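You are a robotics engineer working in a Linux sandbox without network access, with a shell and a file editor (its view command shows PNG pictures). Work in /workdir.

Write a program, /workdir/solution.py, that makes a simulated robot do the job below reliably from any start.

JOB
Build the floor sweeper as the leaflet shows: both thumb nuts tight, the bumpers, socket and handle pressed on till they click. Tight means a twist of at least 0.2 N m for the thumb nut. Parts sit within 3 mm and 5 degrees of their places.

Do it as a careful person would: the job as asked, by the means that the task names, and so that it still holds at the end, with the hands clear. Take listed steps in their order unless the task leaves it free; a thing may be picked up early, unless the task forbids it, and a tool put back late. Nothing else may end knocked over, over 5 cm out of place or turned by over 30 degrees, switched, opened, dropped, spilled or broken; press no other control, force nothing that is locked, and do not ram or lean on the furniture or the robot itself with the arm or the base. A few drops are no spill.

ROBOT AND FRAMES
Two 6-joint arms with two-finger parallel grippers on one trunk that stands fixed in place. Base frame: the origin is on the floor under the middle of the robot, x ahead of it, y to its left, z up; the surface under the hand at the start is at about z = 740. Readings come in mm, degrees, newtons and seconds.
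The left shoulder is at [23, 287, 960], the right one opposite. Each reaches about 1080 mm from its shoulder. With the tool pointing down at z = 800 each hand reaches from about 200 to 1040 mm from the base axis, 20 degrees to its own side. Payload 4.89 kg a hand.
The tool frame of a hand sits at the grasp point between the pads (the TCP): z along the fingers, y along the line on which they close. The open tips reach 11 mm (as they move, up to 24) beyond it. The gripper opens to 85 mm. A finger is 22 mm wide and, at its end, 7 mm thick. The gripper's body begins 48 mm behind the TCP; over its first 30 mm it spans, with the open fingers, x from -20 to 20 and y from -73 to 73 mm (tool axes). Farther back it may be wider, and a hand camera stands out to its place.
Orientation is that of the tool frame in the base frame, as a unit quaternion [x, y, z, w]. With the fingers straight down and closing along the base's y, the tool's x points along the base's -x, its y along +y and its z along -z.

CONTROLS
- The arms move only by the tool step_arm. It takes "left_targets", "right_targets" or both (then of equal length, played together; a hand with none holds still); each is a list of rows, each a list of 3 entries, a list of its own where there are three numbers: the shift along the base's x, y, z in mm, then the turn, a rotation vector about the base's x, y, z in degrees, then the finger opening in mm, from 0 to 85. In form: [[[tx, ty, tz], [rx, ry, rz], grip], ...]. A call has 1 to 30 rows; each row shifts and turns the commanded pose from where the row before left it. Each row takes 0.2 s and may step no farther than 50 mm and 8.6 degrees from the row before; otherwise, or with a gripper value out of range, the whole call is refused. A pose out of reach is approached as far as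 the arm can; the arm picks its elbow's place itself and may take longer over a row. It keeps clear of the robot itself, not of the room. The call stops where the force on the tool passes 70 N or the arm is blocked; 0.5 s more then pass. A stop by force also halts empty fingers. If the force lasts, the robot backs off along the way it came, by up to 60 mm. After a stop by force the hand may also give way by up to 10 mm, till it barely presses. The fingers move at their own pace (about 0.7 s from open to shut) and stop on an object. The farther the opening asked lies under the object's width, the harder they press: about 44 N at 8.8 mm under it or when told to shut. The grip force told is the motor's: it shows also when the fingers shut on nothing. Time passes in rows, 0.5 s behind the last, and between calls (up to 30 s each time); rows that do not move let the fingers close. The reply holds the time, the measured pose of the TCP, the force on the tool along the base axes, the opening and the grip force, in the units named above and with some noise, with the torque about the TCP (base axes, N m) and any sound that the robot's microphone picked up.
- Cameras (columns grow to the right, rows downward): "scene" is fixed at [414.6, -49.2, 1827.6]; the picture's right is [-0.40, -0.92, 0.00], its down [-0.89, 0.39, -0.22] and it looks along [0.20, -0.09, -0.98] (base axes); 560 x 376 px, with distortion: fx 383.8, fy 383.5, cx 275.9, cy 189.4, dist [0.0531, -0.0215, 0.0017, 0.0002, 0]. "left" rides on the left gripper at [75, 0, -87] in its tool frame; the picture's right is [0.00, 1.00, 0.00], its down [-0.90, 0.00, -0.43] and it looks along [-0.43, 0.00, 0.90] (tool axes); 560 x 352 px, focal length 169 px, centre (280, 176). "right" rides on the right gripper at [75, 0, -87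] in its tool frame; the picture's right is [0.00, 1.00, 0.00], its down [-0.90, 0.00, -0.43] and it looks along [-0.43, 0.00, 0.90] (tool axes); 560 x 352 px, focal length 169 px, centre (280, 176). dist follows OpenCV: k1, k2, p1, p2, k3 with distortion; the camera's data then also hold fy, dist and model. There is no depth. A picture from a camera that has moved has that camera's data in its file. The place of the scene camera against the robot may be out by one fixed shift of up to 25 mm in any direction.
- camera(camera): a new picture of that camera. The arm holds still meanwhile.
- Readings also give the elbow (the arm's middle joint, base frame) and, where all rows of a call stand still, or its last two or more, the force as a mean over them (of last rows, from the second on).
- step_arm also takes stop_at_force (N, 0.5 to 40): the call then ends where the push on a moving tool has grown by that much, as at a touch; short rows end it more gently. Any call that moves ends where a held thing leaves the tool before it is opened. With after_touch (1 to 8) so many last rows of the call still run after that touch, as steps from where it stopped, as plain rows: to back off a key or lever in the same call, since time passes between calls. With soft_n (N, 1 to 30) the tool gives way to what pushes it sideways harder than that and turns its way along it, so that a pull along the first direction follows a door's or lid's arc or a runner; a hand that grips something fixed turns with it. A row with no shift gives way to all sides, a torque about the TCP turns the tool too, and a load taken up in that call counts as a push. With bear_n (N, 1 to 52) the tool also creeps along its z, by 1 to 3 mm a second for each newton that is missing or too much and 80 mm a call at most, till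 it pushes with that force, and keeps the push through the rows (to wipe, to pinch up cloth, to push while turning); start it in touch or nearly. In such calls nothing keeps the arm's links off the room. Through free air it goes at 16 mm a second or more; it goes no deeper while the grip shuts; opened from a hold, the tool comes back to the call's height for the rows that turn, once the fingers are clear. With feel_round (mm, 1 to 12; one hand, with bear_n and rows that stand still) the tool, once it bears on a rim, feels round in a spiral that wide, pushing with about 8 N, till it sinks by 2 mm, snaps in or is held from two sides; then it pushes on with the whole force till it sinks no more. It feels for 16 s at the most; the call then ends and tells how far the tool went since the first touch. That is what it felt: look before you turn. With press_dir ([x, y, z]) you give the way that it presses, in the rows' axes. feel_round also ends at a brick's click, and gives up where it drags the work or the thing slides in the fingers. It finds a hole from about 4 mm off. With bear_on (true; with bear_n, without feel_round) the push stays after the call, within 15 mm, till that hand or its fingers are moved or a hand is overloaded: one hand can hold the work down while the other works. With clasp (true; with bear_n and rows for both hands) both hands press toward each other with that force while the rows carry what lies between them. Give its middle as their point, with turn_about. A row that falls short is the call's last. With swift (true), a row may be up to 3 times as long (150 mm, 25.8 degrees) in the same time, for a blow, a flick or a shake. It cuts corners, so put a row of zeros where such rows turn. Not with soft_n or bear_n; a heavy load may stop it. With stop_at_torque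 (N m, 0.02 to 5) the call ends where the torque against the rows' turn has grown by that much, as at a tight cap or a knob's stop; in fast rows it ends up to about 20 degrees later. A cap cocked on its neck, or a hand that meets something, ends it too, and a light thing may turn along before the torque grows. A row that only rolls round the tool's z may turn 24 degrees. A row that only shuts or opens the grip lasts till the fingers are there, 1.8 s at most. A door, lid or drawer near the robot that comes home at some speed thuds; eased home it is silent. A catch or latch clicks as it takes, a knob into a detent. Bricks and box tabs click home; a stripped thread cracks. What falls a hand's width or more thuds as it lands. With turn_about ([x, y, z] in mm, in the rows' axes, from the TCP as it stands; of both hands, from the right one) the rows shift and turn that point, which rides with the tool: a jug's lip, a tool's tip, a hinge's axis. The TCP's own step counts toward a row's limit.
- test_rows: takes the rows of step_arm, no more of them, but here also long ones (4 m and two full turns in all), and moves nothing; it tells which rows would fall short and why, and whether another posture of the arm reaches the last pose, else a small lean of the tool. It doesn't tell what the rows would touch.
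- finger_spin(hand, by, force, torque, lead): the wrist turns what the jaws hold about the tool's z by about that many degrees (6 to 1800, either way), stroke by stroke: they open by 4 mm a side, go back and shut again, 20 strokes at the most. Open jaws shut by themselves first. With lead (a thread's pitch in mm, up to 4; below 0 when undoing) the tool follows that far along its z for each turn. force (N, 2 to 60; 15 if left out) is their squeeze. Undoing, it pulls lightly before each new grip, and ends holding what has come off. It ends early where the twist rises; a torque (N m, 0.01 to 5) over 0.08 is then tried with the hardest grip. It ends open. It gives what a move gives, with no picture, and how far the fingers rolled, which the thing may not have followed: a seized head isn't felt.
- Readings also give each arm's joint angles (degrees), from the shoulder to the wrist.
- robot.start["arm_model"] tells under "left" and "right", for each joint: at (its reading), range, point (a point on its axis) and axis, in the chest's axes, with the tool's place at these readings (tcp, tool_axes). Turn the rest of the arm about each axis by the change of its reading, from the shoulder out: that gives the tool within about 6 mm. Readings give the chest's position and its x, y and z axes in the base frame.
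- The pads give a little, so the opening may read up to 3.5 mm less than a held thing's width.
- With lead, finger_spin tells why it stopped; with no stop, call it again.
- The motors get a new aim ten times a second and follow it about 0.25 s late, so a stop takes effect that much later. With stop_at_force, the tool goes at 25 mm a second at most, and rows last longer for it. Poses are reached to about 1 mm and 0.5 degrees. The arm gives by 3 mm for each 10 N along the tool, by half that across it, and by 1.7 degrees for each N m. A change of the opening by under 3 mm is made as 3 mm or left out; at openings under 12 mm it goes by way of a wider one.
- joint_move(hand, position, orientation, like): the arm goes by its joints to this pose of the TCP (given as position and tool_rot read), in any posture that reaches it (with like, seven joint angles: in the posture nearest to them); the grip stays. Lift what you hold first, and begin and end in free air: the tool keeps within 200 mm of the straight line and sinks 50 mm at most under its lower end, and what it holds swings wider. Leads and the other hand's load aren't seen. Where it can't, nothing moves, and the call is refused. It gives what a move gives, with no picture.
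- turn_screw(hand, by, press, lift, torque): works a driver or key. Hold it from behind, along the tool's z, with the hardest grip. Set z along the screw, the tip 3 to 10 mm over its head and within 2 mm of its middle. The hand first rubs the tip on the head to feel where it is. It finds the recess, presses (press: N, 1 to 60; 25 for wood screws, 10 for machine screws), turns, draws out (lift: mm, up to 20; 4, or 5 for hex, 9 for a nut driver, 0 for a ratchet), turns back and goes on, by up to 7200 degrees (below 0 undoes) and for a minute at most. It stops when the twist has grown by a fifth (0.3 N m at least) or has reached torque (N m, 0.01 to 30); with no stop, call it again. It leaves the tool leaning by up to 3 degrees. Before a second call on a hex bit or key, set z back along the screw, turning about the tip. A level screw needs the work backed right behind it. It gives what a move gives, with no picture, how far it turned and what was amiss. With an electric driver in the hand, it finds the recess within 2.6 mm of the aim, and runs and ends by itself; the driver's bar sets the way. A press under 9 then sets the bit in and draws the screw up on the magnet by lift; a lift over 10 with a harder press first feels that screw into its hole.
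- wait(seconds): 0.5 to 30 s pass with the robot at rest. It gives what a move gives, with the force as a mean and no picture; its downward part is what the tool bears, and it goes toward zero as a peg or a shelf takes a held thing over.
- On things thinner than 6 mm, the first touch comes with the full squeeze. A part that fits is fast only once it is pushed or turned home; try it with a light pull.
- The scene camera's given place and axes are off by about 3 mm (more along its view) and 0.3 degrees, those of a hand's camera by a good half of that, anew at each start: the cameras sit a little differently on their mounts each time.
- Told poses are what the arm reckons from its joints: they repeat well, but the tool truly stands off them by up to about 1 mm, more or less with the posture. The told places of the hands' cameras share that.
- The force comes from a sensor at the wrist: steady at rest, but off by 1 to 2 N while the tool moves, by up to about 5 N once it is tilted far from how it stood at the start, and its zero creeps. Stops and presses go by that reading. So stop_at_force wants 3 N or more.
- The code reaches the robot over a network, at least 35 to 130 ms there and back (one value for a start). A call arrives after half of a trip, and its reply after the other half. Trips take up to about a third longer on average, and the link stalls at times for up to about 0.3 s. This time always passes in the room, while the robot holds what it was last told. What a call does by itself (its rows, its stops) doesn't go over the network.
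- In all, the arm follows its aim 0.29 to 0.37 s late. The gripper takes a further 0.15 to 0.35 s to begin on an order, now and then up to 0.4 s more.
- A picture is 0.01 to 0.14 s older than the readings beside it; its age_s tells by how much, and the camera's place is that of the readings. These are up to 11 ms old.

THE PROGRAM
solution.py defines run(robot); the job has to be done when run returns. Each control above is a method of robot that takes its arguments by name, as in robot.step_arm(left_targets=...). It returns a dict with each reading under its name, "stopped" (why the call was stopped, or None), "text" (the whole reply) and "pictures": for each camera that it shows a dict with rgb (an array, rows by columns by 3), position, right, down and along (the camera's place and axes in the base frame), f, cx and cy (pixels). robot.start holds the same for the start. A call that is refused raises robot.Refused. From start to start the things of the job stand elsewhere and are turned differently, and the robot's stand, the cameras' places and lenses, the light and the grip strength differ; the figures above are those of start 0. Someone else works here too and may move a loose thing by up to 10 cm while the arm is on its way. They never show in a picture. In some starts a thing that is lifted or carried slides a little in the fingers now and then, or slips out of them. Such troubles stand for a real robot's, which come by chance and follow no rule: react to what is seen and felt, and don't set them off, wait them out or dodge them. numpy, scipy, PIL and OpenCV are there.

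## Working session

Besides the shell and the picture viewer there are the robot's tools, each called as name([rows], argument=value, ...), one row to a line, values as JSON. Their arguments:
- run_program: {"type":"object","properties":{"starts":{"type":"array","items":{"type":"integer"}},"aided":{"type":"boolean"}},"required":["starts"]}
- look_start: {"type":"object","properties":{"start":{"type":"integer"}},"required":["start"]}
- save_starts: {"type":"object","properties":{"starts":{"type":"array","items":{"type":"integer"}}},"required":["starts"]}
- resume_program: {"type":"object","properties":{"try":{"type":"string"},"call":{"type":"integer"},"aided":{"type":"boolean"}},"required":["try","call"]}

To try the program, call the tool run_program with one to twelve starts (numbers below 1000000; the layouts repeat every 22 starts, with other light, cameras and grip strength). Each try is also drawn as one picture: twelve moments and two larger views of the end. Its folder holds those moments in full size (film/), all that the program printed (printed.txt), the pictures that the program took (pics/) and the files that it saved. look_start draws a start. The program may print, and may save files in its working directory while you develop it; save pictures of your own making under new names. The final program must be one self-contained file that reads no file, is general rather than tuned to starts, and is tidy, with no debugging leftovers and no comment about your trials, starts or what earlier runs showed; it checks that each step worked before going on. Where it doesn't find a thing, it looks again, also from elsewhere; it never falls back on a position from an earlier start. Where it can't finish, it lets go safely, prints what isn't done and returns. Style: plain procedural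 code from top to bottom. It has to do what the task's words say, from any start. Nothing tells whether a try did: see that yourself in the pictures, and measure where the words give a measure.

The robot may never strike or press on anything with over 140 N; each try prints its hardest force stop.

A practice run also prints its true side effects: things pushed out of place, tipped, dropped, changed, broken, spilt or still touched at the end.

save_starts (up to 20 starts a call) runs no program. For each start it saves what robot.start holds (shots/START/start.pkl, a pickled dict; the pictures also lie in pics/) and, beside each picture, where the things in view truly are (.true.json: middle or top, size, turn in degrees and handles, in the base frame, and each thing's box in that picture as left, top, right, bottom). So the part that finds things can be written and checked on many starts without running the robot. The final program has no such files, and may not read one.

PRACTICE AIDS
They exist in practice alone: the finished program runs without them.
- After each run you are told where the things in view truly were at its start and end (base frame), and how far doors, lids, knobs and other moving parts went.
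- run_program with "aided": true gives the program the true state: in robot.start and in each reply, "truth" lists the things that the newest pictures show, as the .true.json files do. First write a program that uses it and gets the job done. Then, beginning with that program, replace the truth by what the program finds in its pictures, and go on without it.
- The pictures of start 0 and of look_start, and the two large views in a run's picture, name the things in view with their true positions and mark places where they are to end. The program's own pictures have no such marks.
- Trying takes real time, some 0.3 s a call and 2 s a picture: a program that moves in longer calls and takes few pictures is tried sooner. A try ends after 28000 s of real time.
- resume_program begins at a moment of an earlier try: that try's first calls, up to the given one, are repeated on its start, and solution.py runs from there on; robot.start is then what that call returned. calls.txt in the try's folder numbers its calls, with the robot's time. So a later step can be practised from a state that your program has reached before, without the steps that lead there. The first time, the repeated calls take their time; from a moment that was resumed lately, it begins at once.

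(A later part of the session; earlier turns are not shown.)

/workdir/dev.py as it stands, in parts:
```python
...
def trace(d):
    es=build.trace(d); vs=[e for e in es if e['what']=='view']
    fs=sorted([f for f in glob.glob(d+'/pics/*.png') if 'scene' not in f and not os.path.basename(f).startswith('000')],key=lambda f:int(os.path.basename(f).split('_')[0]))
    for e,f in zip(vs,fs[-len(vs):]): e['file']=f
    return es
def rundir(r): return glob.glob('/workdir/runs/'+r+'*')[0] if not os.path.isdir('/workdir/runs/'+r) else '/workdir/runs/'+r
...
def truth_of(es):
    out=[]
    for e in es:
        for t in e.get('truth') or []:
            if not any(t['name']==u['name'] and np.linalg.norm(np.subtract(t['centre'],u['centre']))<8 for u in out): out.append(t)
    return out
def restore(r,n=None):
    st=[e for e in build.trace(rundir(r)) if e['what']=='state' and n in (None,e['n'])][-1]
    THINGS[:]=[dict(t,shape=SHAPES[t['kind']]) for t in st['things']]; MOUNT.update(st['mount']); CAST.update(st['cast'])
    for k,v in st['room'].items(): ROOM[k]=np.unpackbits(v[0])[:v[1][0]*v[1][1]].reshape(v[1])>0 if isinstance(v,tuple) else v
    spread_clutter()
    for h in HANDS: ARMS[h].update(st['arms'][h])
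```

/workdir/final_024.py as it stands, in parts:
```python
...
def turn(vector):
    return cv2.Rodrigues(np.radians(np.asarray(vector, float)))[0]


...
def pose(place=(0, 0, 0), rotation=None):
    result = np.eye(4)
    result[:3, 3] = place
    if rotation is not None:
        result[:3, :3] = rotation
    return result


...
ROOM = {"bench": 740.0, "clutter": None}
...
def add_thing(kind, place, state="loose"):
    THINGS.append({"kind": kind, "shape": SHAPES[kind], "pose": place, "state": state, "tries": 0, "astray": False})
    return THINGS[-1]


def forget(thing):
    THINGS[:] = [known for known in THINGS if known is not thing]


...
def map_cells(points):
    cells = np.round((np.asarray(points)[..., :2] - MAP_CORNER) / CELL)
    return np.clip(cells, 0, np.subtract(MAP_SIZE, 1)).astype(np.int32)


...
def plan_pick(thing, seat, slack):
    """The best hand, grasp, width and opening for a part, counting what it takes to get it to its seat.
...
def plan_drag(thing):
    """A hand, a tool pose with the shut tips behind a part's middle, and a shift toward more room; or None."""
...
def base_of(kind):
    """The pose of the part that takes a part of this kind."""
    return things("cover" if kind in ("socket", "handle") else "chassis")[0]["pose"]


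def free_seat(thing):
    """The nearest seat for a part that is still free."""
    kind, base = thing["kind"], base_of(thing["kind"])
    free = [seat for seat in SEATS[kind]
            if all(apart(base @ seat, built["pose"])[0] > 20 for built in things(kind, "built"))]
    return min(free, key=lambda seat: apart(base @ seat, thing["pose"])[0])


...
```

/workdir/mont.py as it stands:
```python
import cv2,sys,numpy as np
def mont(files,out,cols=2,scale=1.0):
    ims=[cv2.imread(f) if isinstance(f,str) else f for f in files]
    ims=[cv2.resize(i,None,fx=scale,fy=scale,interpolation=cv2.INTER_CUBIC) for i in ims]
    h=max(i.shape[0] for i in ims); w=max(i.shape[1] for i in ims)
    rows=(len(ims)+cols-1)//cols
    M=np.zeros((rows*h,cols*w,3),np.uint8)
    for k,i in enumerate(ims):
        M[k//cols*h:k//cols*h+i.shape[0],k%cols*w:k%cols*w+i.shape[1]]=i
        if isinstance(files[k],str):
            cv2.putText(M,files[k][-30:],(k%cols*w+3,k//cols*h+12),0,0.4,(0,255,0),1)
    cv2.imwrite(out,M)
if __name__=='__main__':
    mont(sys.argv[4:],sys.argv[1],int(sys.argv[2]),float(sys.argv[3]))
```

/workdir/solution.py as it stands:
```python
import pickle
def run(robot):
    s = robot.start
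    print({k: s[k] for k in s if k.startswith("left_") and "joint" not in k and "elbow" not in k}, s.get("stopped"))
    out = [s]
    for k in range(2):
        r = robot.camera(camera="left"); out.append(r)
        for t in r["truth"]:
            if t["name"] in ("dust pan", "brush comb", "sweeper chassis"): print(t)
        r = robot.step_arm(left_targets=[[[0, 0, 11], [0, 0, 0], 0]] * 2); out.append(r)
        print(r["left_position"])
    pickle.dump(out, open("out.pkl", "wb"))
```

resume_program(try="024_start228", call=344, aided=true)

```text
start 228: the program ran to its end; ended at 819 s after 4 calls; force stops 0; side effects: fs pan0 is still touched; picture: runs/026_start228/film.png
truly, at the start (base frame, mm): sweeper chassis middle [606.0, -20.0, 768.0], turned 179.0 degrees; brush roller middle [642.0, -185.0, 758.0], turned -154.0 degrees; drive wheel middle [736.0, -200.0, 769.0], turned -66.0 degrees; drive wheel middle [543.0, -280.0, 757.0], turned 21.0 degrees; drive wheel middle [1011.0, -239.0, 755.0], turned -71.0 degrees; drive wheel middle [959.0, -326.0, 754.0], turned -86.0 degrees; brush comb middle [661.0, -294.0, 761.0], turned -66.0 degrees; dust pan middle [825.0, 233.0, 756.0], turned -79.0 degrees; brush comb middle [704.0, -275.0, 761.0], turned -66.0 degrees; dust pan middle [951.0, 362.0, 756.0], turned 140.0 degrees; sweeper cover middle [618.0, 229.0, 757.0], turned 43.0 degrees; thumb nut middle [908.0, 149.0, 752.0], turned 61.0 degrees; corner bumper middle [948.0, 256.0, 747.0], turned -14.0 degrees; thumb nut middle [783.0, 129.0, 747.0], turned 175.0 degrees; corner bumper middle [816.0, -45.0, 747.0], turned -36.0 degrees; handle socket middle [809.0, 54.0, 752.0], turned -155.0 degrees
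truly, at the end (base frame, mm): sweeper chassis middle [606.0, -21.0, 768.0], turned 179.0 degrees; brush roller middle [606.0, -20.0, 759.0], turned 179.0 degrees; drive wheel middle [689.0, -63.0, 759.0], turned -1.0 degrees; drive wheel middle [521.0, -58.0, 759.0], turned 179.0 degrees; drive wheel middle [522.0, 22.0, 759.0], turned 178.0 degrees; drive wheel middle [691.0, 18.0, 759.0], turned 179.0 degrees; brush comb middle [605.0, -46.0, 765.0], turned -1.0 degrees; dust pan middle [607.0, 30.0, 809.0], turned -1.0 degrees; brush comb middle [607.0, 4.0, 765.0], turned -1.0 degrees; dust pan middle [951.0, 362.0, 756.0], turned 140.0 degrees; sweeper cover middle [618.0, 229.0, 757.0], turned 43.0 degrees; thumb nut middle [908.0, 149.0, 752.0], turned 61.0 degrees; corner bumper middle [948.0, 256.0, 747.0], turned -14.0 degrees; thumb nut middle [783.0, 129.0, 747.0], turned 175.0 degrees; corner bumper middle [816.0, -45.0, 747.0], turned -36.0 degrees; handle socket middle [809.0, 54.0, 752.0], turned -155.0 degrees
{'left_position': [608.5, 29.0, 794.7], 'left_tool_rot': [0.013, 1.0, 0.0, -0.023], 'left_force': [-1.4, 0.1, 1.1], 'left_wrist_torque': [-0.02, -0.27, 0.0], 'left_finger_gap': 6.1, 'left_finger_force': 48.4} stopped in row 9 (left hand): the force on the tool changed by as much as was asked; the commanded pose now lies on the row's line, as far along as the tool got
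{'name': 'sweeper chassis', 'centre': [606.0, -21.0, 768.0], 'size': [248.0, 150.0, 57.0], 'yaw': 179.0, 'tilt': 0, 'foot_top_z': [740.0, 797.0]}
{'name': 'brush comb', 'centre': [605.0, -46.0, 765.0], 'size': [143.0, 3.0, 26.0], 'yaw': -1.0, 'tilt': 0, 'foot_top_z': [752.0, 778.0]}
{'name': 'dust pan', 'centre': [608.0, 29.0, 765.0], 'size': [128.0, 37.0, 32.0], 'yaw': -1.0, 'tilt': 2, 'foot_top_z': [747.0, 784.0]}
{'name': 'brush comb', 'centre': [607.0, 4.0, 765.0], 'size': [143.0, 3.0, 26.0], 'yaw': -1.0, 'tilt': 0, 'foot_top_z': [752.0, 778.0]}
{'name': 'dust pan', 'centre': [951.0, 362.0, 756.0], 'size': [128.0, 37.0, 32.0], 'yaw': 140.0, 'tilt': 0, 'foot_top_z': [740.0, 772.0]}
[607.6, 29.4, 816.5]
{'name': 'sweeper chassis', 'centre': [606.0, -21.0, 768.0], 'size': [248.0, 150.0, 57.0], 'yaw': 179.0, 'tilt': 0, 'foot_top_z': [740.0, 797.0]}
{'name': 'brush comb', 'centre': [605.0, -46.0, 765.0], 'size': [143.0, 3.0, 26.0], 'yaw': -1.0, 'tilt': 0, 'foot_top_z': [752.0, 778.0]}
{'name': 'dust pan', 'centre': [607.0, 30.0, 787.0], 'size': [128.0, 37.0, 32.0], 'yaw': -1.0, 'tilt': 2, 'foot_top_z': [769.0, 806.0]}
{'name': 'brush comb', 'centre': [607.0, 4.0, 765.0], 'size': [143.0, 3.0, 26.0], 'yaw': -1.0, 'tilt': 0, 'foot_top_z': [752.0, 778.0]}
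{'name': 'dust pan', 'centre': [951.0, 362.0, 756.0], 'size': [128.0, 37.0, 32.0], 'yaw': 140.0, 'tilt': 0, 'foot_top_z': [740.0, 772.0]}
[608.0, 29.3, 838.3]
```

```bash
cd /workdir && cp final_024.py solution.py && cat > /tmp/a.py <<'E'
import sys; sys.path.insert(0,'/workdir')
from dev import *
import dev
d=rundir('025_start232'); es=build.trace(d)
for e in es[::-1]:
    w=[t for t in e.get('truth') or [] if t['name']=='drive wheel' and t['centre'][1]<-500]
    if w: print(w); break
T=truth_of(es); print([t for t in T if t['name'] in('display header','divider holder')])
restore('025_start232')
np.set_printoptions(linewidth=250)
ys=np.arange(-490,-600,-6)
print('   ',' '.join('%4d'%y for y in ys))
for x in range(826,730,-6): print(x,' '.join('%3d%s'%(ROOM['height'][tuple(map_cells([x,y]))],' ' if ROOM['station'][tuple(map_cells([x,y]))] else '*') for y in ys))
dev.log=lambda *a:None
for yaw in (0,90,180,270):
    t=add_thing('wheel',pose((769,-539,762),turn(Z*yaw)@turn(X*33))); t['tries']=1
    seat=base_of('wheel')@free_seat(t)
    p=plan_pick(t,seat,0); q=plan_drag(t) if p is None else None; r=plan_pick(t,seat,2) if p is None else None
    print(yaw,p and (p[0],p[2:],(t['pose']@p[1])[:3,2]),q and q[2],r and r[2:]); forget(t)
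E
python3 /tmp/a.py
```

```text
[{'name': 'drive wheel', 'centre': [769.0, -539.0, 762.0], 'size': [30.0, 38.0, 38.0], 'yaw': 2.0, 'tilt': 88, 'foot_top_z': [740.0, 785.0]}]
[]
    -490 -496 -502 -508 -514 -520 -526 -532 -538 -544 -550 -556 -562 -568 -574 -580 -586 -592 -598
826   0    0    0    0    0    0    0    0    0    0    0    0    0    0    0    0    0    0    0 
820   0    0    0    0    0    0    0    0    0    0    0    0    0    0    0    0    0    0    0 
814   0    0    0    0    0    0    0    0    0    0*   0*   0*   0*   0*   0*   0*   0*   0*   0*
808   0    0    0    0    0    0    0    0*   0*   0*   0*   0*   0*   0*   0*   0*   0*   0*   0*
802   0    0    0    0    0    0    0*   0* 144* 144* 144* 144* 144* 144* 144* 144* 144* 144* 144*
796   0    0    0    0    0    0*   0* 144* 144* 144* 156* 156* 156* 156* 156* 156* 156* 156* 156*
790   0    0    0    0    0    0*   0* 144* 144* 156* 156* 168* 168* 168* 168* 168* 168* 168* 168*
784   0    0    0    0    0    0*   0*  96* 156* 156* 168* 168* 168* 168* 168* 168* 168* 168* 168*
778   0    0    0    0    0    0    0*   0*  96* 108* 156* 168* 156* 168* 156* 156* 168* 168* 168*
772   0    0    0    0    0    0    0    0*   0*   0*   0*   0*   0*   0*   0*   0*   0*   0*   0*
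766   0    0    0    0    0    0    0    0    0    0    0    0    0    0    0*   0*   0*   0*   0*
760   0    0    0    0    0    0    0    0    0    0    0    0    0    0    0    0    0    0    0 
754   0    0    0    0    0    0    0    0    0    0    0    0    0    0    0    0    0    0    0 
748   0    0    0    0    0    0    0    0    0    0    0    0    0    0    0    0    0    0    0 
742   0    0    0    0    0    0    0    0    0    0    0    0    0    0    0    0    0    0    0 
736   0    0    0    0    0    0    0    0    0    0    0    0    0    0    0    0    0    0    0 
0 None [ 0. 20.  0.] None
90 ('right', (38, 52), array([ 0.37, -0.29, -0.88])) None None
180 None [ 3.47 19.7   0.  ] (38, 52)
270 None [ 0. 20.  0.] (38, 52)
```

```bash
cd /workdir && grep "cand wheel" runs/025_start232/log.txt | python3 -c "
import sys,re
for l in sys.stdin:
    v=[float(x) for x in re.findall(r'-?\d+\.\d*',l)]
    if abs(v[0]-769)<40 and abs(v[1]+539)<40: print(' '.join(l.split()))
" | head -20; grep "found wheel\|refind wheel" runs/025_start232/log.txt | tail -n +8 | head -14 | tr -s ' '; grep -n "glide(.*grip\|def glide\|travel(" src/*.py | cut -c1-170
```

```text
[280 698s] cand wheel [ 762. -538. 760.] [ 770.05 -539.73 759.33] [0.35 0.09 0.93] 0.55 0.00
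[376 919s] cand wheel [ 760. -536. 760.] [ 769.29 -538.27 762.58] [0.42 0.03 0.91] 0.68 0.00
[406 998s] cand wheel [ 762. -538. 760.] [ 770.71 -539.44 761.39] [0.27 0.15 0.95] 0.56 0.00
[504 1218s] cand wheel [ 762. -536. 760.] [ 769.33 -538.08 762.63] [0.43 0.02 0.9 ] 0.55 0.00
[536 1306s] cand wheel [ 762. -538. 760.] [ 770.29 -539.24 761.85] [0.34 0.11 0.93] 0.65 0.00
[632 1528s] cand wheel [ 762. -536. 760.] [ 769.17 -538.8 762.78] [0.42 0.03 0.91] 0.68 0.00
[632 1528s] cand wheel [ 762. -536. 760.] [ 769.15 -538.77 762.77] [0.42 0.02 0.91] 0.70 0.00
[654 1590s] cand wheel [ 762. -538. 760.] [ 770.13 -538.83 762.88] [0.34 0.1 0.93] 0.62 0.00
[749 1806s] cand wheel [ 758. -538. 760.] [ 769. -538.27 762.6 ] [0.44 0.01 0.9 ] 0.34 0.00
[777 1884s] cand wheel [ 762. -538. 760.] [ 770.58 -538.93 761.2 ] [0.29 0.05 0.96] 0.63 0.00
[881 2130s] cand wheel [ 760. -536. 760.] [ 769.36 -538.17 762.8 ] [0.42 0.01 0.91] 0.52 0.00
[903 2190s] cand wheel [ 762. -538. 760.] [ 770.6 -539.21 761.22] [0.31 0.1 0.94] 0.64 0.00
[1005 2421s] cand wheel [ 758. -538. 760.] [ 769.13 -538.76 761.68] [0.42 0.05 0.91] 0.27 0.00
[1038 2508s] cand wheel [ 762. -538. 760.] [ 769.82 -540.27 758.13] [0.37 0.05 0.93] 0.58 0.00
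[1136 2725s] cand wheel [ 760. -536. 760.] [ 769.18 -538.47 762.84] [0.43 0.03 0.9 ] 0.33 0.00
[1163 2801s] cand wheel [ 762. -538. 760.] [ 769.14 -538.94 761.47] [0.41 0.09 0.91] 0.61 0.00
[1260 3027s] cand wheel [ 760. -538. 760.] [ 769.25 -538.6 762.4 ] [0.43 0.02 0.9 ] 0.64 0.00
[210 522s] refind wheel [1077.72 347.61 754.7 ] [-0. 0. 1.] (0.06 0.06) moved 15.79
[234 575s] found wheel [ 734.85 -481. 754.28] [0.02 0.33 0.95] 0.57
[240 604s] refind wheel [ 734.24 -482.12 754.18] [0.1 0.52 0.85] (0.79 0.79) moved 1.27
[258 651s] refind wheel [649.77 118.52 763.27] [ 0.07 -1. 0.03] (0.00 0.00) moved 15.52
[280 698s] found wheel [1066.76 521.67 751.47] [0.76 0.07 0.64] 0.34
[284 720s] refind wheel [1075.85 536.89 779.55] [-0.38 -0.58 0.72] (0.12 0.12) moved 33.20
[376 919s] found wheel [450.19 36.01 756.05] [-0.99 -0.03 0.09] 0.20
[381 943s] refind wheel [454.59 30.29 760.63] [0.83 0.35 0.43] (0.15 0.15) moved 8.55
[406 998s] found wheel [1050.73 315.44 755.63] [ 0.88 0.03 -0.48] 0.28
[415 1039s] refind wheel [1062.56 316.87 750.99] [ 0.94 -0.03 0.35] (0.17 0.20) moved 12.79
[504 1218s] found wheel [450.96 -77.44 752.56] [ 0.9 -0.15 0.4 ] 0.23
[512 1255s] refind wheel [439.85 -76.9 758.15] [ 1. -0.07 0.02] (0.33 0.41) moved 12.45
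[536 1306s] found wheel [1066.42 527.25 747.19] [0.92 0.04 0.38] 0.15
[654 1590s] found wheel [1059.96 427.09 757.45] [0.86 0.03 0.51] 0.32
src/40_arms.py:208:def glide(hand, goals, grip=None):
src/40_arms.py:299:def travel(hand, goal, grip=None):
src/40_arms.py:308:    glide(hand, corners, grip)
src/40_arms.py:319:    return apart(ARMS[hand]["tool"], parked(hand))[0] < 70 or travel(hand, parked(hand))
src/50_looking.py:13:        travel(hand, pose([*arm["tool"][:2, 3], height], arm["tool"][:3, :3]))
src/50_looking.py:17:            if travel(hand, pose([x, arm["side"] * y, height], turn(Z * arm["side"] * yaw) @ DOWN), 85):
src/50_looking.py:28:            if ROOM["top"][tuple(map_cells(tool[:3, 3]))] and travel(hand, tool, 85):
src/50_looking.py:82:        if travel(hand, tools[k], None if ARMS[hand]["held"] else 85):
src/70_handling.py:42:    if not travel(hand, shifted(tool, Z * 35), 0):
src/70_handling.py:65:    require(travel(hand, backed(thing["pose"] @ grasp, STAND_OFF), opening), f"no way leads to the {kind}")
src/70_handling.py:89:        if any(travel(hand, goal) for goal in itertools.islice(roomy, 3)):
src/70_handling.py:114:    require(travel(giver, tool), "no way leads to where the hands meet")
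src/70_handling.py:116:    require(travel(taker, backed(thing["pose"] @ grasp, STAND_OFF), width + 12), "no way leads to where the hands meet")
src/80_building.py:82:    if clearance(hand, aside[None], ARMS[hand]["gap"], laden=True)[0] > 12 and travel(hand, aside):
src/80_building.py:90:    require(travel(hand, over_seat(hand, seat, height - 10)), f"no way leads to the seat of the {kind}")
src/80_building.py:165:        if travel(hand, shifted(tool, Z * 18), 0):
src/80_building.py:212:    tool = next((tool for tool in tools[:4] if travel(hand, shifted(tool, Z * 25), 42)), None)
```

```bash
cd /workdir && ls && wc -l src/*.py && cat src/00_head.py && cat src/40_arms.py
```

```text
build.py
dev.py
devhook.py
e1.py
e10.py
e2.py
e3.py
e4.py
e5.py
e6.py
e7.py
e8.py
e9.py
ed.py
final_024.py
flt.py
geo0.py
lg
lib0.py
lint.py
mont.py
mount0.pkl
p.out
pics
pl.py
pv.py
q.py
runs
shapefit.py
shots
sm.py
solution.py
src
start0
t1.py
t10.py
t11.py
t12.py
t13.py
t14.py
t15.py
t16.py
t17.py
t18.py
t19.py
t2.py
t20.py
t21.py
t22.py
t23.py
t24.py
t25.py
t3.py
t4.py
t5.py
t6.py
t7.py
t8.py
t9.py
v
w22.pkl
zm.py
    80 src/00_head.py
    72 src/10_solids.py
   106 src/15_parts.py
   326 src/20_vision.py
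   326 src/30_world.py
   335 src/40_arms.py
   294 src/50_looking.py
   194 src/60_planning.py
   131 src/70_handling.py
   257 src/80_building.py
    68 src/90_job.py
  2189 total
"""Builds the floor sweeper in the order of its leaflet.

Lengths are in mm and angles in degrees. A pose is a 4 x 4 matrix in the base frame.
Every part has a solid model. The models are fitted to the pictures of the hand cameras,
on the bench and again in the fingers, and the same models keep the hands clear of things.
"""
import functools
import itertools

import cv2
import numpy as np
from scipy import ndimage
from scipy.spatial import ConvexHull
from scipy.spatial.transform import Rotation

HANDS = ("left", "right")
X, Y, Z = np.eye(3)
RANDOM = np.random.default_rng(1)


# ---------------------------------------------------------------- poses

def unit(v):
    return v / (np.linalg.norm(v, axis=-1, keepdims=True) + 1e-12)


def turn(vector):
    return cv2.Rodrigues(np.radians(np.asarray(vector, float)))[0]


def turn_of(rotation):
    return Rotation.from_matrix(rotation).as_rotvec(degrees=True)


def turn_onto(a, b):
    """The smallest rotation that takes direction a to direction b."""
    axis = np.cross(a, b)
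    if np.linalg.norm(axis) < 1e-6:
        axis = np.cross(a, X if abs(a[0]) < 0.9 else Y)
    return turn(unit(axis) * angle(a, b))


def angle(a, b):
    return float(np.degrees(np.arccos(np.clip(unit(a) @ unit(b), -1, 1))))


def pose(place=(0, 0, 0), rotation=None):
    result = np.eye(4)
    result[:3, 3] = place
    if rotation is not None:
        result[:3, :3] = rotation
    return result


def inverse(p):
    return np.linalg.inv(p)


def apply(p, points):
    return np.asarray(points, float) @ p[:3, :3].T + p[:3, 3]


def shifted(p, by):
    return pose(p[:3, 3] + by, p[:3, :3])


def apart(a, b):
    """Distance and angle between two poses."""
    cosine = (np.sum(a[:3, :3] * b[:3, :3]) - 1) / 2
    return float(np.linalg.norm(a[:3, 3] - b[:3, 3])), float(np.degrees(np.arccos(np.clip(cosine, -1, 1))))


def heading(v):
    return float(np.degrees(np.arctan2(v[1], v[0])))


def levelled(p, height):
    return pose([*p[:2, 3], height], turn(Z * heading(p[:3, 0])))


# ---------------------------------------------------------------- the arms

ROBOT = {"clicked": False}
ARMS = {hand: {"side": side, "held": None} for hand, side in zip(HANDS, (1, -1))}
DOWN = np.diag([-1.0, 1.0, -1.0])
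CAMERA = np.array([75.0, 0.0, -87.0])
UPPER_ARM, FOREARM, WRIST_ASIDE, WRIST_LINK, WRIST_TO_TCP = 425.0, 392.2, 134.0, 100.0, 242.1
HAND_BALLS = np.array([[84, 0, -101, 31], [50, 0, -120, 22], [0, 0, -105, 41], [0, 0, -145, 43],
                       [0, 0, -190, 45], [0, 0, -242, 50], [0, 0, -275, 48]], float)
ROLL_LIMIT = 168
SETBACKS = (RuntimeError, ValueError, IndexError, cv2.error)


def other(hand):
    return HANDS[1 - HANDS.index(hand)]


def require(condition, trouble):
    if not condition:
        raise RuntimeError(trouble)


def call(control, **arguments):
    try:
        return getattr(ROBOT["link"], control)(**arguments)
    except ROBOT["link"].Refused as refusal:
        raise RuntimeError(f"a call was refused: {refusal}") from refusal


def take_readings(reply):
    ROBOT["clicked"] |= any(sound in str(reply.get("heard")) for sound in ("click", "snap"))
    for hand, arm in ARMS.items():
        arm["tool"] = pose(reply[f"{hand}_position"], Rotation.from_quat(reply[f"{hand}_tool_rot"]).as_matrix())
        arm["gap"] = float(np.clip(reply[f"{hand}_finger_gap"], 0, 85))
        arm["force"] = np.array(reply[f"{hand}_force"], float)
        if "aim" not in arm or np.any(np.greater(apart(arm["aim"], arm["tool"]), (1.3, 0.6))):
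            arm["aim"] = arm["tool"]
    for hand, arm in ARMS.items():
        if arm["held"]:
            arm["held"]["pose"] = arm["tool"] @ arm["hold"]
            if arm["gap"] < arm["width"] / 3:
                give_up_hold(hand)
    return reply


def give_up_hold(hand):
    """Notes that the fingers are empty; the part is expected on the bench under them."""
    thing, ARMS[hand]["held"] = ARMS[hand]["held"], None
    spot = middle_of(thing)
    thing["pose"] = shifted(thing["pose"], Z * (ROOM["bench"] + support_height(spot) + 12 - spot[2]))
    thing["astray"] = True
    raise RuntimeError(f"the {thing['kind']} is no longer in the fingers")


def wrist_axes(hand, places, alongs):
    """The wrist point, the normal of the arm's plane and the direction of the wrist link."""
    arm = ARMS[hand]
    wrist = places - WRIST_TO_TCP * alongs
    out = wrist - arm["base"]
    swing = np.arctan2(out[:, 1], out[:, 0]) + arm["side"] * np.arcsin(
        WRIST_ASIDE / np.maximum(np.hypot(out[:, 0], out[:, 1]), WRIST_ASIDE))
    normal = np.column_stack([-np.sin(swing), np.cos(swing), np.zeros(len(swing))])
    return wrist, normal, np.cross(alongs, normal)


def roll_of(hand, tools):
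    link = wrist_axes(hand, tools[:, :3, 3], tools[:, :3, 2])[2]
    return np.degrees(np.arctan2(-np.sum(link * tools[:, :3, 1], axis=1), -np.sum(link * tools[:, :3, 0], axis=1)))


def posture(hand, tools):
    """For each tool pose, how much reach the arm has to spare, and balls (x, y, z, radius) that cover it."""
    arm = ARMS[hand]
    wrist, normal, link = wrist_axes(hand, tools[:, :3, 3], tools[:, :3, 2])
    knuckle, inward = wrist - WRIST_LINK * unit(link), -arm["side"] * normal
    end = knuckle - (WRIST_ASIDE - 7) * inward
    span = np.linalg.norm(end - arm["base"], axis=1, keepdims=True)
    line = (end - arm["base"]) / span
    ahead = np.minimum((span ** 2 + UPPER_ARM ** 2 - FOREARM ** 2) / (2 * span), UPPER_ARM)
    elbow = arm["base"] + ahead * line + np.sqrt(UPPER_ARM ** 2 - ahead ** 2) * np.cross(line, normal)
    centres = [tools[:, :3, :3] @ ball[:3] + tools[:, :3, 3] for ball in HAND_BALLS]
    centres += [wrist + (knuckle - wrist) * k for k in (0.38, 0.7, 1, 1.25)]
    centres += [knuckle + (end - knuckle) * k for k in (0.3, 0.6, 1.2)]
    forearm = [end + (elbow - end) * k / 6 for k in range(7)]
    centres += forearm + [elbow + 131 * inward + (arm["base"] - elbow) * k / 5 for k in range(6)]
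    radii = np.concatenate([HAND_BALLS[:, 3], [48] * 7, [55] * 7, [75] * 6])
    balls = np.dstack([np.stack(centres, axis=1), np.tile(radii, (len(tools), 1))])
    folded = np.linalg.norm(balls[:, :3, None, :3] - balls[:, None, -13:, :3], axis=3).min(axis=(1, 2)) < 115
    awkward = folded | (span[:, 0] < 230) | (np.linalg.norm(link, axis=1) < 0.35)
    awkward |= (np.abs(roll_of(hand, tools)) > ROLL_LIMIT) | (tools[:, 2, 2] > -0.15)
    return np.where(awkward, -100.0, UPPER_ARM + FOREARM - 12 - span[:, 0]), balls


def between(hand, start, goal, fractions):
    """Tool poses on a straight line; the wrist rolls the way round that its range allows."""
    fractions = np.asarray(fractions, float)[:, None]
    tools = np.tile(np.eye(4), (len(fractions), 1, 1))
    tools[:, :3, 3] = start[:3, 3] + fractions * (goal[:3, 3] - start[:3, 3])
    lean = turn_of(turn_onto(start[:3, 2], goal[:3, 2]))
    tools[:, :3, 2] = Rotation.from_rotvec(fractions * lean, degrees=True).apply(start[:3, 2].copy())
    first, last = np.radians(roll_of(hand, np.array([start, goal])))
    roll = first + fractions * (last - first)
    link = unit(wrist_axes(hand, tools[:, :3, 3], tools[:, :3, 2])[2])
    tools[:, :3, 0] = np.sin(roll) * np.cross(tools[:, :3, 2], link) - np.cos(roll) * link
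    tools[:, :3, 1] = np.cross(tools[:, :3, 2], tools[:, :3, 0])
    if abs(last - first) < 1 and apart(start, goal)[1] < 30:
        turns = Rotation.from_rotvec(fractions * offset_of(goal, start)[3:], degrees=True)
        tools[:, :3, :3] = turns.as_matrix() @ start[:3, :3]
    return tools


def way_length(hand, start, goal):
    """The length of a move in mm, a degree of turn counting as 6."""
    tools = between(hand, start, goal, np.linspace(0, 1, 13))
    return 12 * max(max(far, 6 * turned) for far, turned in map(apart, tools[:-1], tools[1:]))


def room_around(points, but=(), limit=90):
    """The distance of each point from the bench and all that stands on it, up to a limit."""
    flat = points.reshape(-1, 3)
    room = np.minimum(flat[:, 2] - ROOM["bench"], limit)
    if ROOM["clutter"] is not None:
        cells = (flat - [*MAP_CORNER, ROOM["bench"]]) / VOXEL
        room = np.minimum(room, ndimage.map_coordinates(ROOM["clutter"], cells.T, order=1, mode="nearest"))
    squares = np.sum(flat * flat, axis=1)
    for shape, place in bodies(*but, *(arm["held"] for arm in ARMS.values())):
        middle = apply(place, shape["middle"])
        near = np.flatnonzero(squares - 2 * (flat @ middle) + middle @ middle < (shape["radius"] + limit) ** 2)
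        local = apply(inverse(place), flat[near])
        beyond = np.linalg.norm(np.maximum(np.abs(local - shape["middle"]) - shape["half"], 0), axis=1)
        close = beyond < room[near]
        if close.any():
            far = distance_to(shape, local[close])
            far = np.where(far > 0, np.maximum(far, beyond[close]), far)
            room[near[close]] = np.minimum(room[near[close]], far)
    return room.reshape(points.shape[:-1])


def carried(tools, points):
    return np.einsum("nij,kj->nki", tools[:, :3, :3], points) + tools[:, None, :3, 3]


def room_between_hands(tools, gap, there_gap):
    """The room between two hands, for poses of the one in the tool frame of the other."""
    mine, theirs = fingers_model(round(gap)), fingers_model(round(there_gap))
    tips = mine["hull"][mine["hull"][:, 2] > tip_of(gap) - 22]
    points = carried(tools, np.vstack([mine["corners"], tips[::3]]))
    back = carried(inverse(tools), theirs["corners"])
    balls, radii = carried(tools, HAND_BALLS[:4, :3]), HAND_BALLS[:4, 3]
    return np.min([distance_to(theirs, points.reshape(-1, 3)).reshape(len(tools), -1).min(axis=1),
                   np.min(np.linalg.norm(points[:, :, None] - HAND_BALLS[:4, :3], axis=3) - radii, axis=(1, 2)) - 5,
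                   np.min(np.linalg.norm(back[:, :, None] - HAND_BALLS[:4, :3], axis=3) - radii, axis=(1, 2)) - 5,
                   np.min(np.linalg.norm(balls[:, :, None] - HAND_BALLS[:4, :3], axis=3) - radii - radii[:, None],
                          axis=(1, 2)) - 12], axis=0)


def room_between(hand, tools, gap, there, there_gap):
    """For each tool pose, the room between this arm and the other one, with its tool there."""
    balls, theirs = posture(hand, tools)[1], posture(other(hand), there[None])[1][0]
    far = np.linalg.norm(balls[:, :, None, :3] - theirs[:, :3], axis=3) - balls[:, :, None, 3] - theirs[:, 3]
    room = np.min([far.min(axis=(1, 2)) - 12,
                   np.min(np.linalg.norm(balls[:, 4:, :3] - there[:3, 3], axis=2) - balls[:, 4:, 3], axis=1) - 70,
                   np.min(np.linalg.norm(theirs[4:, :3] - tools[:, None, :3, 3], axis=2) - theirs[4:, 3], axis=1) - 70],
                  axis=0)
    return np.minimum(room, room_between_hands(inverse(there) @ tools, gap, there_gap)) if room.min() < 220 else room


def arm_room(hand, tools, but=()):
    """For each tool pose, the least room round the arm and the gripper's body; below zero when out of reach."""
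    spare, balls = posture(hand, tools)
    room, balls = spare - 100, balls[spare >= 0, :-6]
    room[spare >= 0] = np.min(room_around(balls[..., :3], but) - balls[..., 3], axis=1)
    return room


def clearance(hand, tools, gap, but=(), fine=False, laden=False, alone=False):
    """For each tool pose, the least room round the fingers and the arm; below zero also when out of reach."""
    arm, twin = ARMS[hand], ARMS[other(hand)]
    room = arm_room(hand, tools, but) - (0 if fine else 4)
    if room.min() < -100:
        return np.minimum(room, -50)
    fingers = fingers_model(round(gap))
    points = [fingers["corners"], fingers["hull"][::9]]
    if fine:
        points.append(fingers["hull"][fingers["hull"][:, 2] > tip_of(gap) - 22])
    if laden and arm["held"]:
        points.append(apply(arm["hold"], arm["held"]["shape"]["hull"][::3]))
    room = np.minimum(room, room_around(carried(tools, np.vstack(points)), but, 10 if fine else 30).min(axis=1))
    return room if alone else np.minimum(room, room_between(hand, tools, gap, twin["tool"], twin["gap"]))


def send(hand, tools, grip=None, **options):
    """Steps through tool poses, and gives the last reply."""
    arm = ARMS[hand]
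    arm["grip"] = arm["grip"] if grip is None else float(np.clip(grip, 0, 85))
    for begin in range(0, len(tools), 30):
        require(not begin or np.all(np.less(apart(arm["tool"], tools[begin - 1]), (12, 4))), "the arm fell short")
        batch = list(tools[begin:begin + 30])
        steps = [offset_of(to, since) for since, to in zip([tools[begin - 1] if begin else arm["aim"]] + batch, batch)]
        rows = [[step[:3].tolist(), step[3:].tolist(), arm["grip"]] for step in steps]
        arm["aim"] = batch[-1]
        reply = take_readings(call("step_arm", **{f"{hand}_targets": rows}, **options))
        if reply["stopped"]:
            break
    return reply


def glide(hand, goals, grip=None):
    """Moves along straight legs, easing into and out of each one."""
    tools, start = [], ARMS[hand]["aim"]
    for goal in goals:
        steps = np.linspace(0, 1, 3 + int(way_length(hand, start, goal) / 30))[1:]
        tools.extend(between(hand, start, goal, steps ** 2 * (3 - 2 * steps)))
        start = goal
    stopped = send(hand, tools, grip)["stopped"]
    require(not stopped, f"a move was stopped: {stopped}")


def feel(hand, goal, force, step=5.0):
    """Moves slowly and stops at a touch; tells whether the way was free."""
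    start = ARMS[hand]["aim"]
    steps = np.linspace(0, 1, 2 + int(way_length(hand, start, goal) / step))[1:]
    return send(hand, between(hand, start, goal, steps), stop_at_force=force)["stopped"] is None


def settle(hand, goal):
    """Moves to a near pose and trims what the joints' friction leaves over."""
    arm = ARMS[hand]
    glide(hand, [goal])
    for _ in range(2):
        error = offset_of(arm["tool"], goal)
        if np.linalg.norm(error[:3]) < 0.5 and np.linalg.norm(error[3:]) < 0.25:
            break
        arm["aim"] = nudged(goal, error * (1 if np.linalg.norm(error[:3]) > 1.3 else 0.5))
        send(hand, [goal] * 2)


def set_fingers(hand, opening):
    send(hand, [ARMS[hand]["aim"]] * 3, opening)


def lift(hand, height):
    glide(hand, [shifted(ARMS[hand]["aim"], Z * height)])


def bear_down(hand, force, **options):
    send(hand, [ARMS[hand]["aim"]] * 4, bear_n=force, press_dir=[0, 0, -1], **options)


def backed(tool, distance):
    return shifted(tool, -distance * tool[:3, 2])


def raised(hand, tool, height):
    """A pose lifted till the fingers and their load are that high, and drawn in as far as the reach demands."""
    arm = ARMS[hand]
    low = tool[2, 3] - 25
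    if arm["held"]:
        low = min(low, apply(tool @ arm["hold"], arm["held"]["shape"]["corners"])[:, 2].min())
    tool = shifted(tool, Z * max(0, ROOM["bench"] + height - low))
    spare = posture(hand, tool[None])[0][0]
    return shifted(tool, unit((tool[:3, 3] - arm["base"]) * [1, 1, 0]) * min(0, 1.3 * spare - 3) * (spare != -100))


def leg_is_free(hand, a, b, gaps, ends, wanted):
    """Whether a straight leg has the room wanted; near the (pose, room) ends of the whole way it needs less."""
    tools, need = between(hand, a, b, np.linspace(0, 1, 2 + int(way_length(hand, a, b) / wanted / 0.7))[1:]), wanted
    for end, room in ends:
        gone = np.linalg.norm(tools[:, :3, 3] - end[:3, 3], axis=1)
        need = np.minimum(need, max(room, -5) - 2 + np.maximum(0, gone - 40) * wanted / 150)
    return all(np.all(clearance(hand, tools, gap, laden=True) >= need) for gap in gaps)


def route(hand, goal, gap):
    """Corners of a free way to a pose, or None: over the top if that is free, else grown from both its ends."""
    start, gaps = ARMS[hand]["aim"], {round(gap), round(ARMS[hand]["gap"])}
    ends = [(end, min(clearance(hand, end[None], g, laden=True)[0] for g in gaps)) for end in (start, goal)]
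    for height in [0] * (apart(start, goal)[0] < 90) + [70, 110, 170, 250, 330]:
        corners = [start, raised(hand, start, height), raised(hand, goal, height), goal]
        if all(leg_is_free(hand, a, b, gaps, ends, 24) for a, b in zip(corners, corners[1:])):
            log("route", hand, 0, height)
            return [b for a, b in zip(corners, corners[1:]) if b is goal or max(apart(a, b)) > 0.5]
    ways = ([[start]], [[goal]])
    for attempt in range(1200 * (ends[1][1] > -7)):
        side = int(len(ways[1]) < len(ways[0]))
        way, size = ways[side][RANDOM.integers(len(ways[side]))], RANDOM.uniform(0.1, 1)
        corner = nudged(way[-1], size * RANDOM.normal([-40, 0, 40, 0, 0, 0], [80, 80, 40, 12, 12, 30]))
        corner, wanted = raised(hand, corner, RANDOM.uniform(0, 330) * size), max(6.0, 18 - attempt / 30)
        if corner[2, 3] < ROOM["bench"] + 500 and leg_is_free(hand, way[-1], corner, gaps, ends, wanted):
            ways[side].append(way + [corner])
            forth, back = ways[0][-1], ways[1][-1]
            if leg_is_free(hand, forth[-1], back[-1], gaps, ends, wanted):
                log("route", hand, attempt + 1, len(forth), len(back))
                return forth[1:] + back[::-1]
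    log("NO ROUTE", hand, start[:3, 3], goal[:3, 3], [room for _, room in ends])
    return None


def travel(hand, goal, grip=None):
    """Goes to a pose by a free way; tells whether it got there."""
    arm = ARMS[hand]
    corners = route(hand, goal, arm["gap"] if grip is None else grip)
    if corners is None and grip is not None and arm["gap"] > grip + 5:
        set_fingers(hand, grip)
        corners = route(hand, goal, grip)
    if corners is None:
        return False
    glide(hand, corners, grip)
    if 1.3 < apart(arm["tool"], goal)[0] < 12:
        glide(hand, [goal])
    return apart(arm["tool"], goal)[0] < 3


def parked(hand):
    return pose([400, ARMS[hand]["side"] * 560, ROOM["bench"] + 350], DOWN)


def park(hand):
    return apart(ARMS[hand]["tool"], parked(hand))[0] < 70 or travel(hand, parked(hand))


def snap(hand):
    picture = call("camera", camera=hand)["pictures"][hand]
    return make_view(picture, hand, ARMS[hand]["tool"], ARMS[hand]["gap"])


def connect(robot):
    ROBOT["link"] = robot
    take_readings(robot.start)
    for hand, arm in ARMS.items():
        arm["base"] = np.add(robot.start["chest position"], robot.start["arm_model"][hand]["point"][0])
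        arm["grip"] = 85.0
        MOUNT[hand] = np.eye(4)
```

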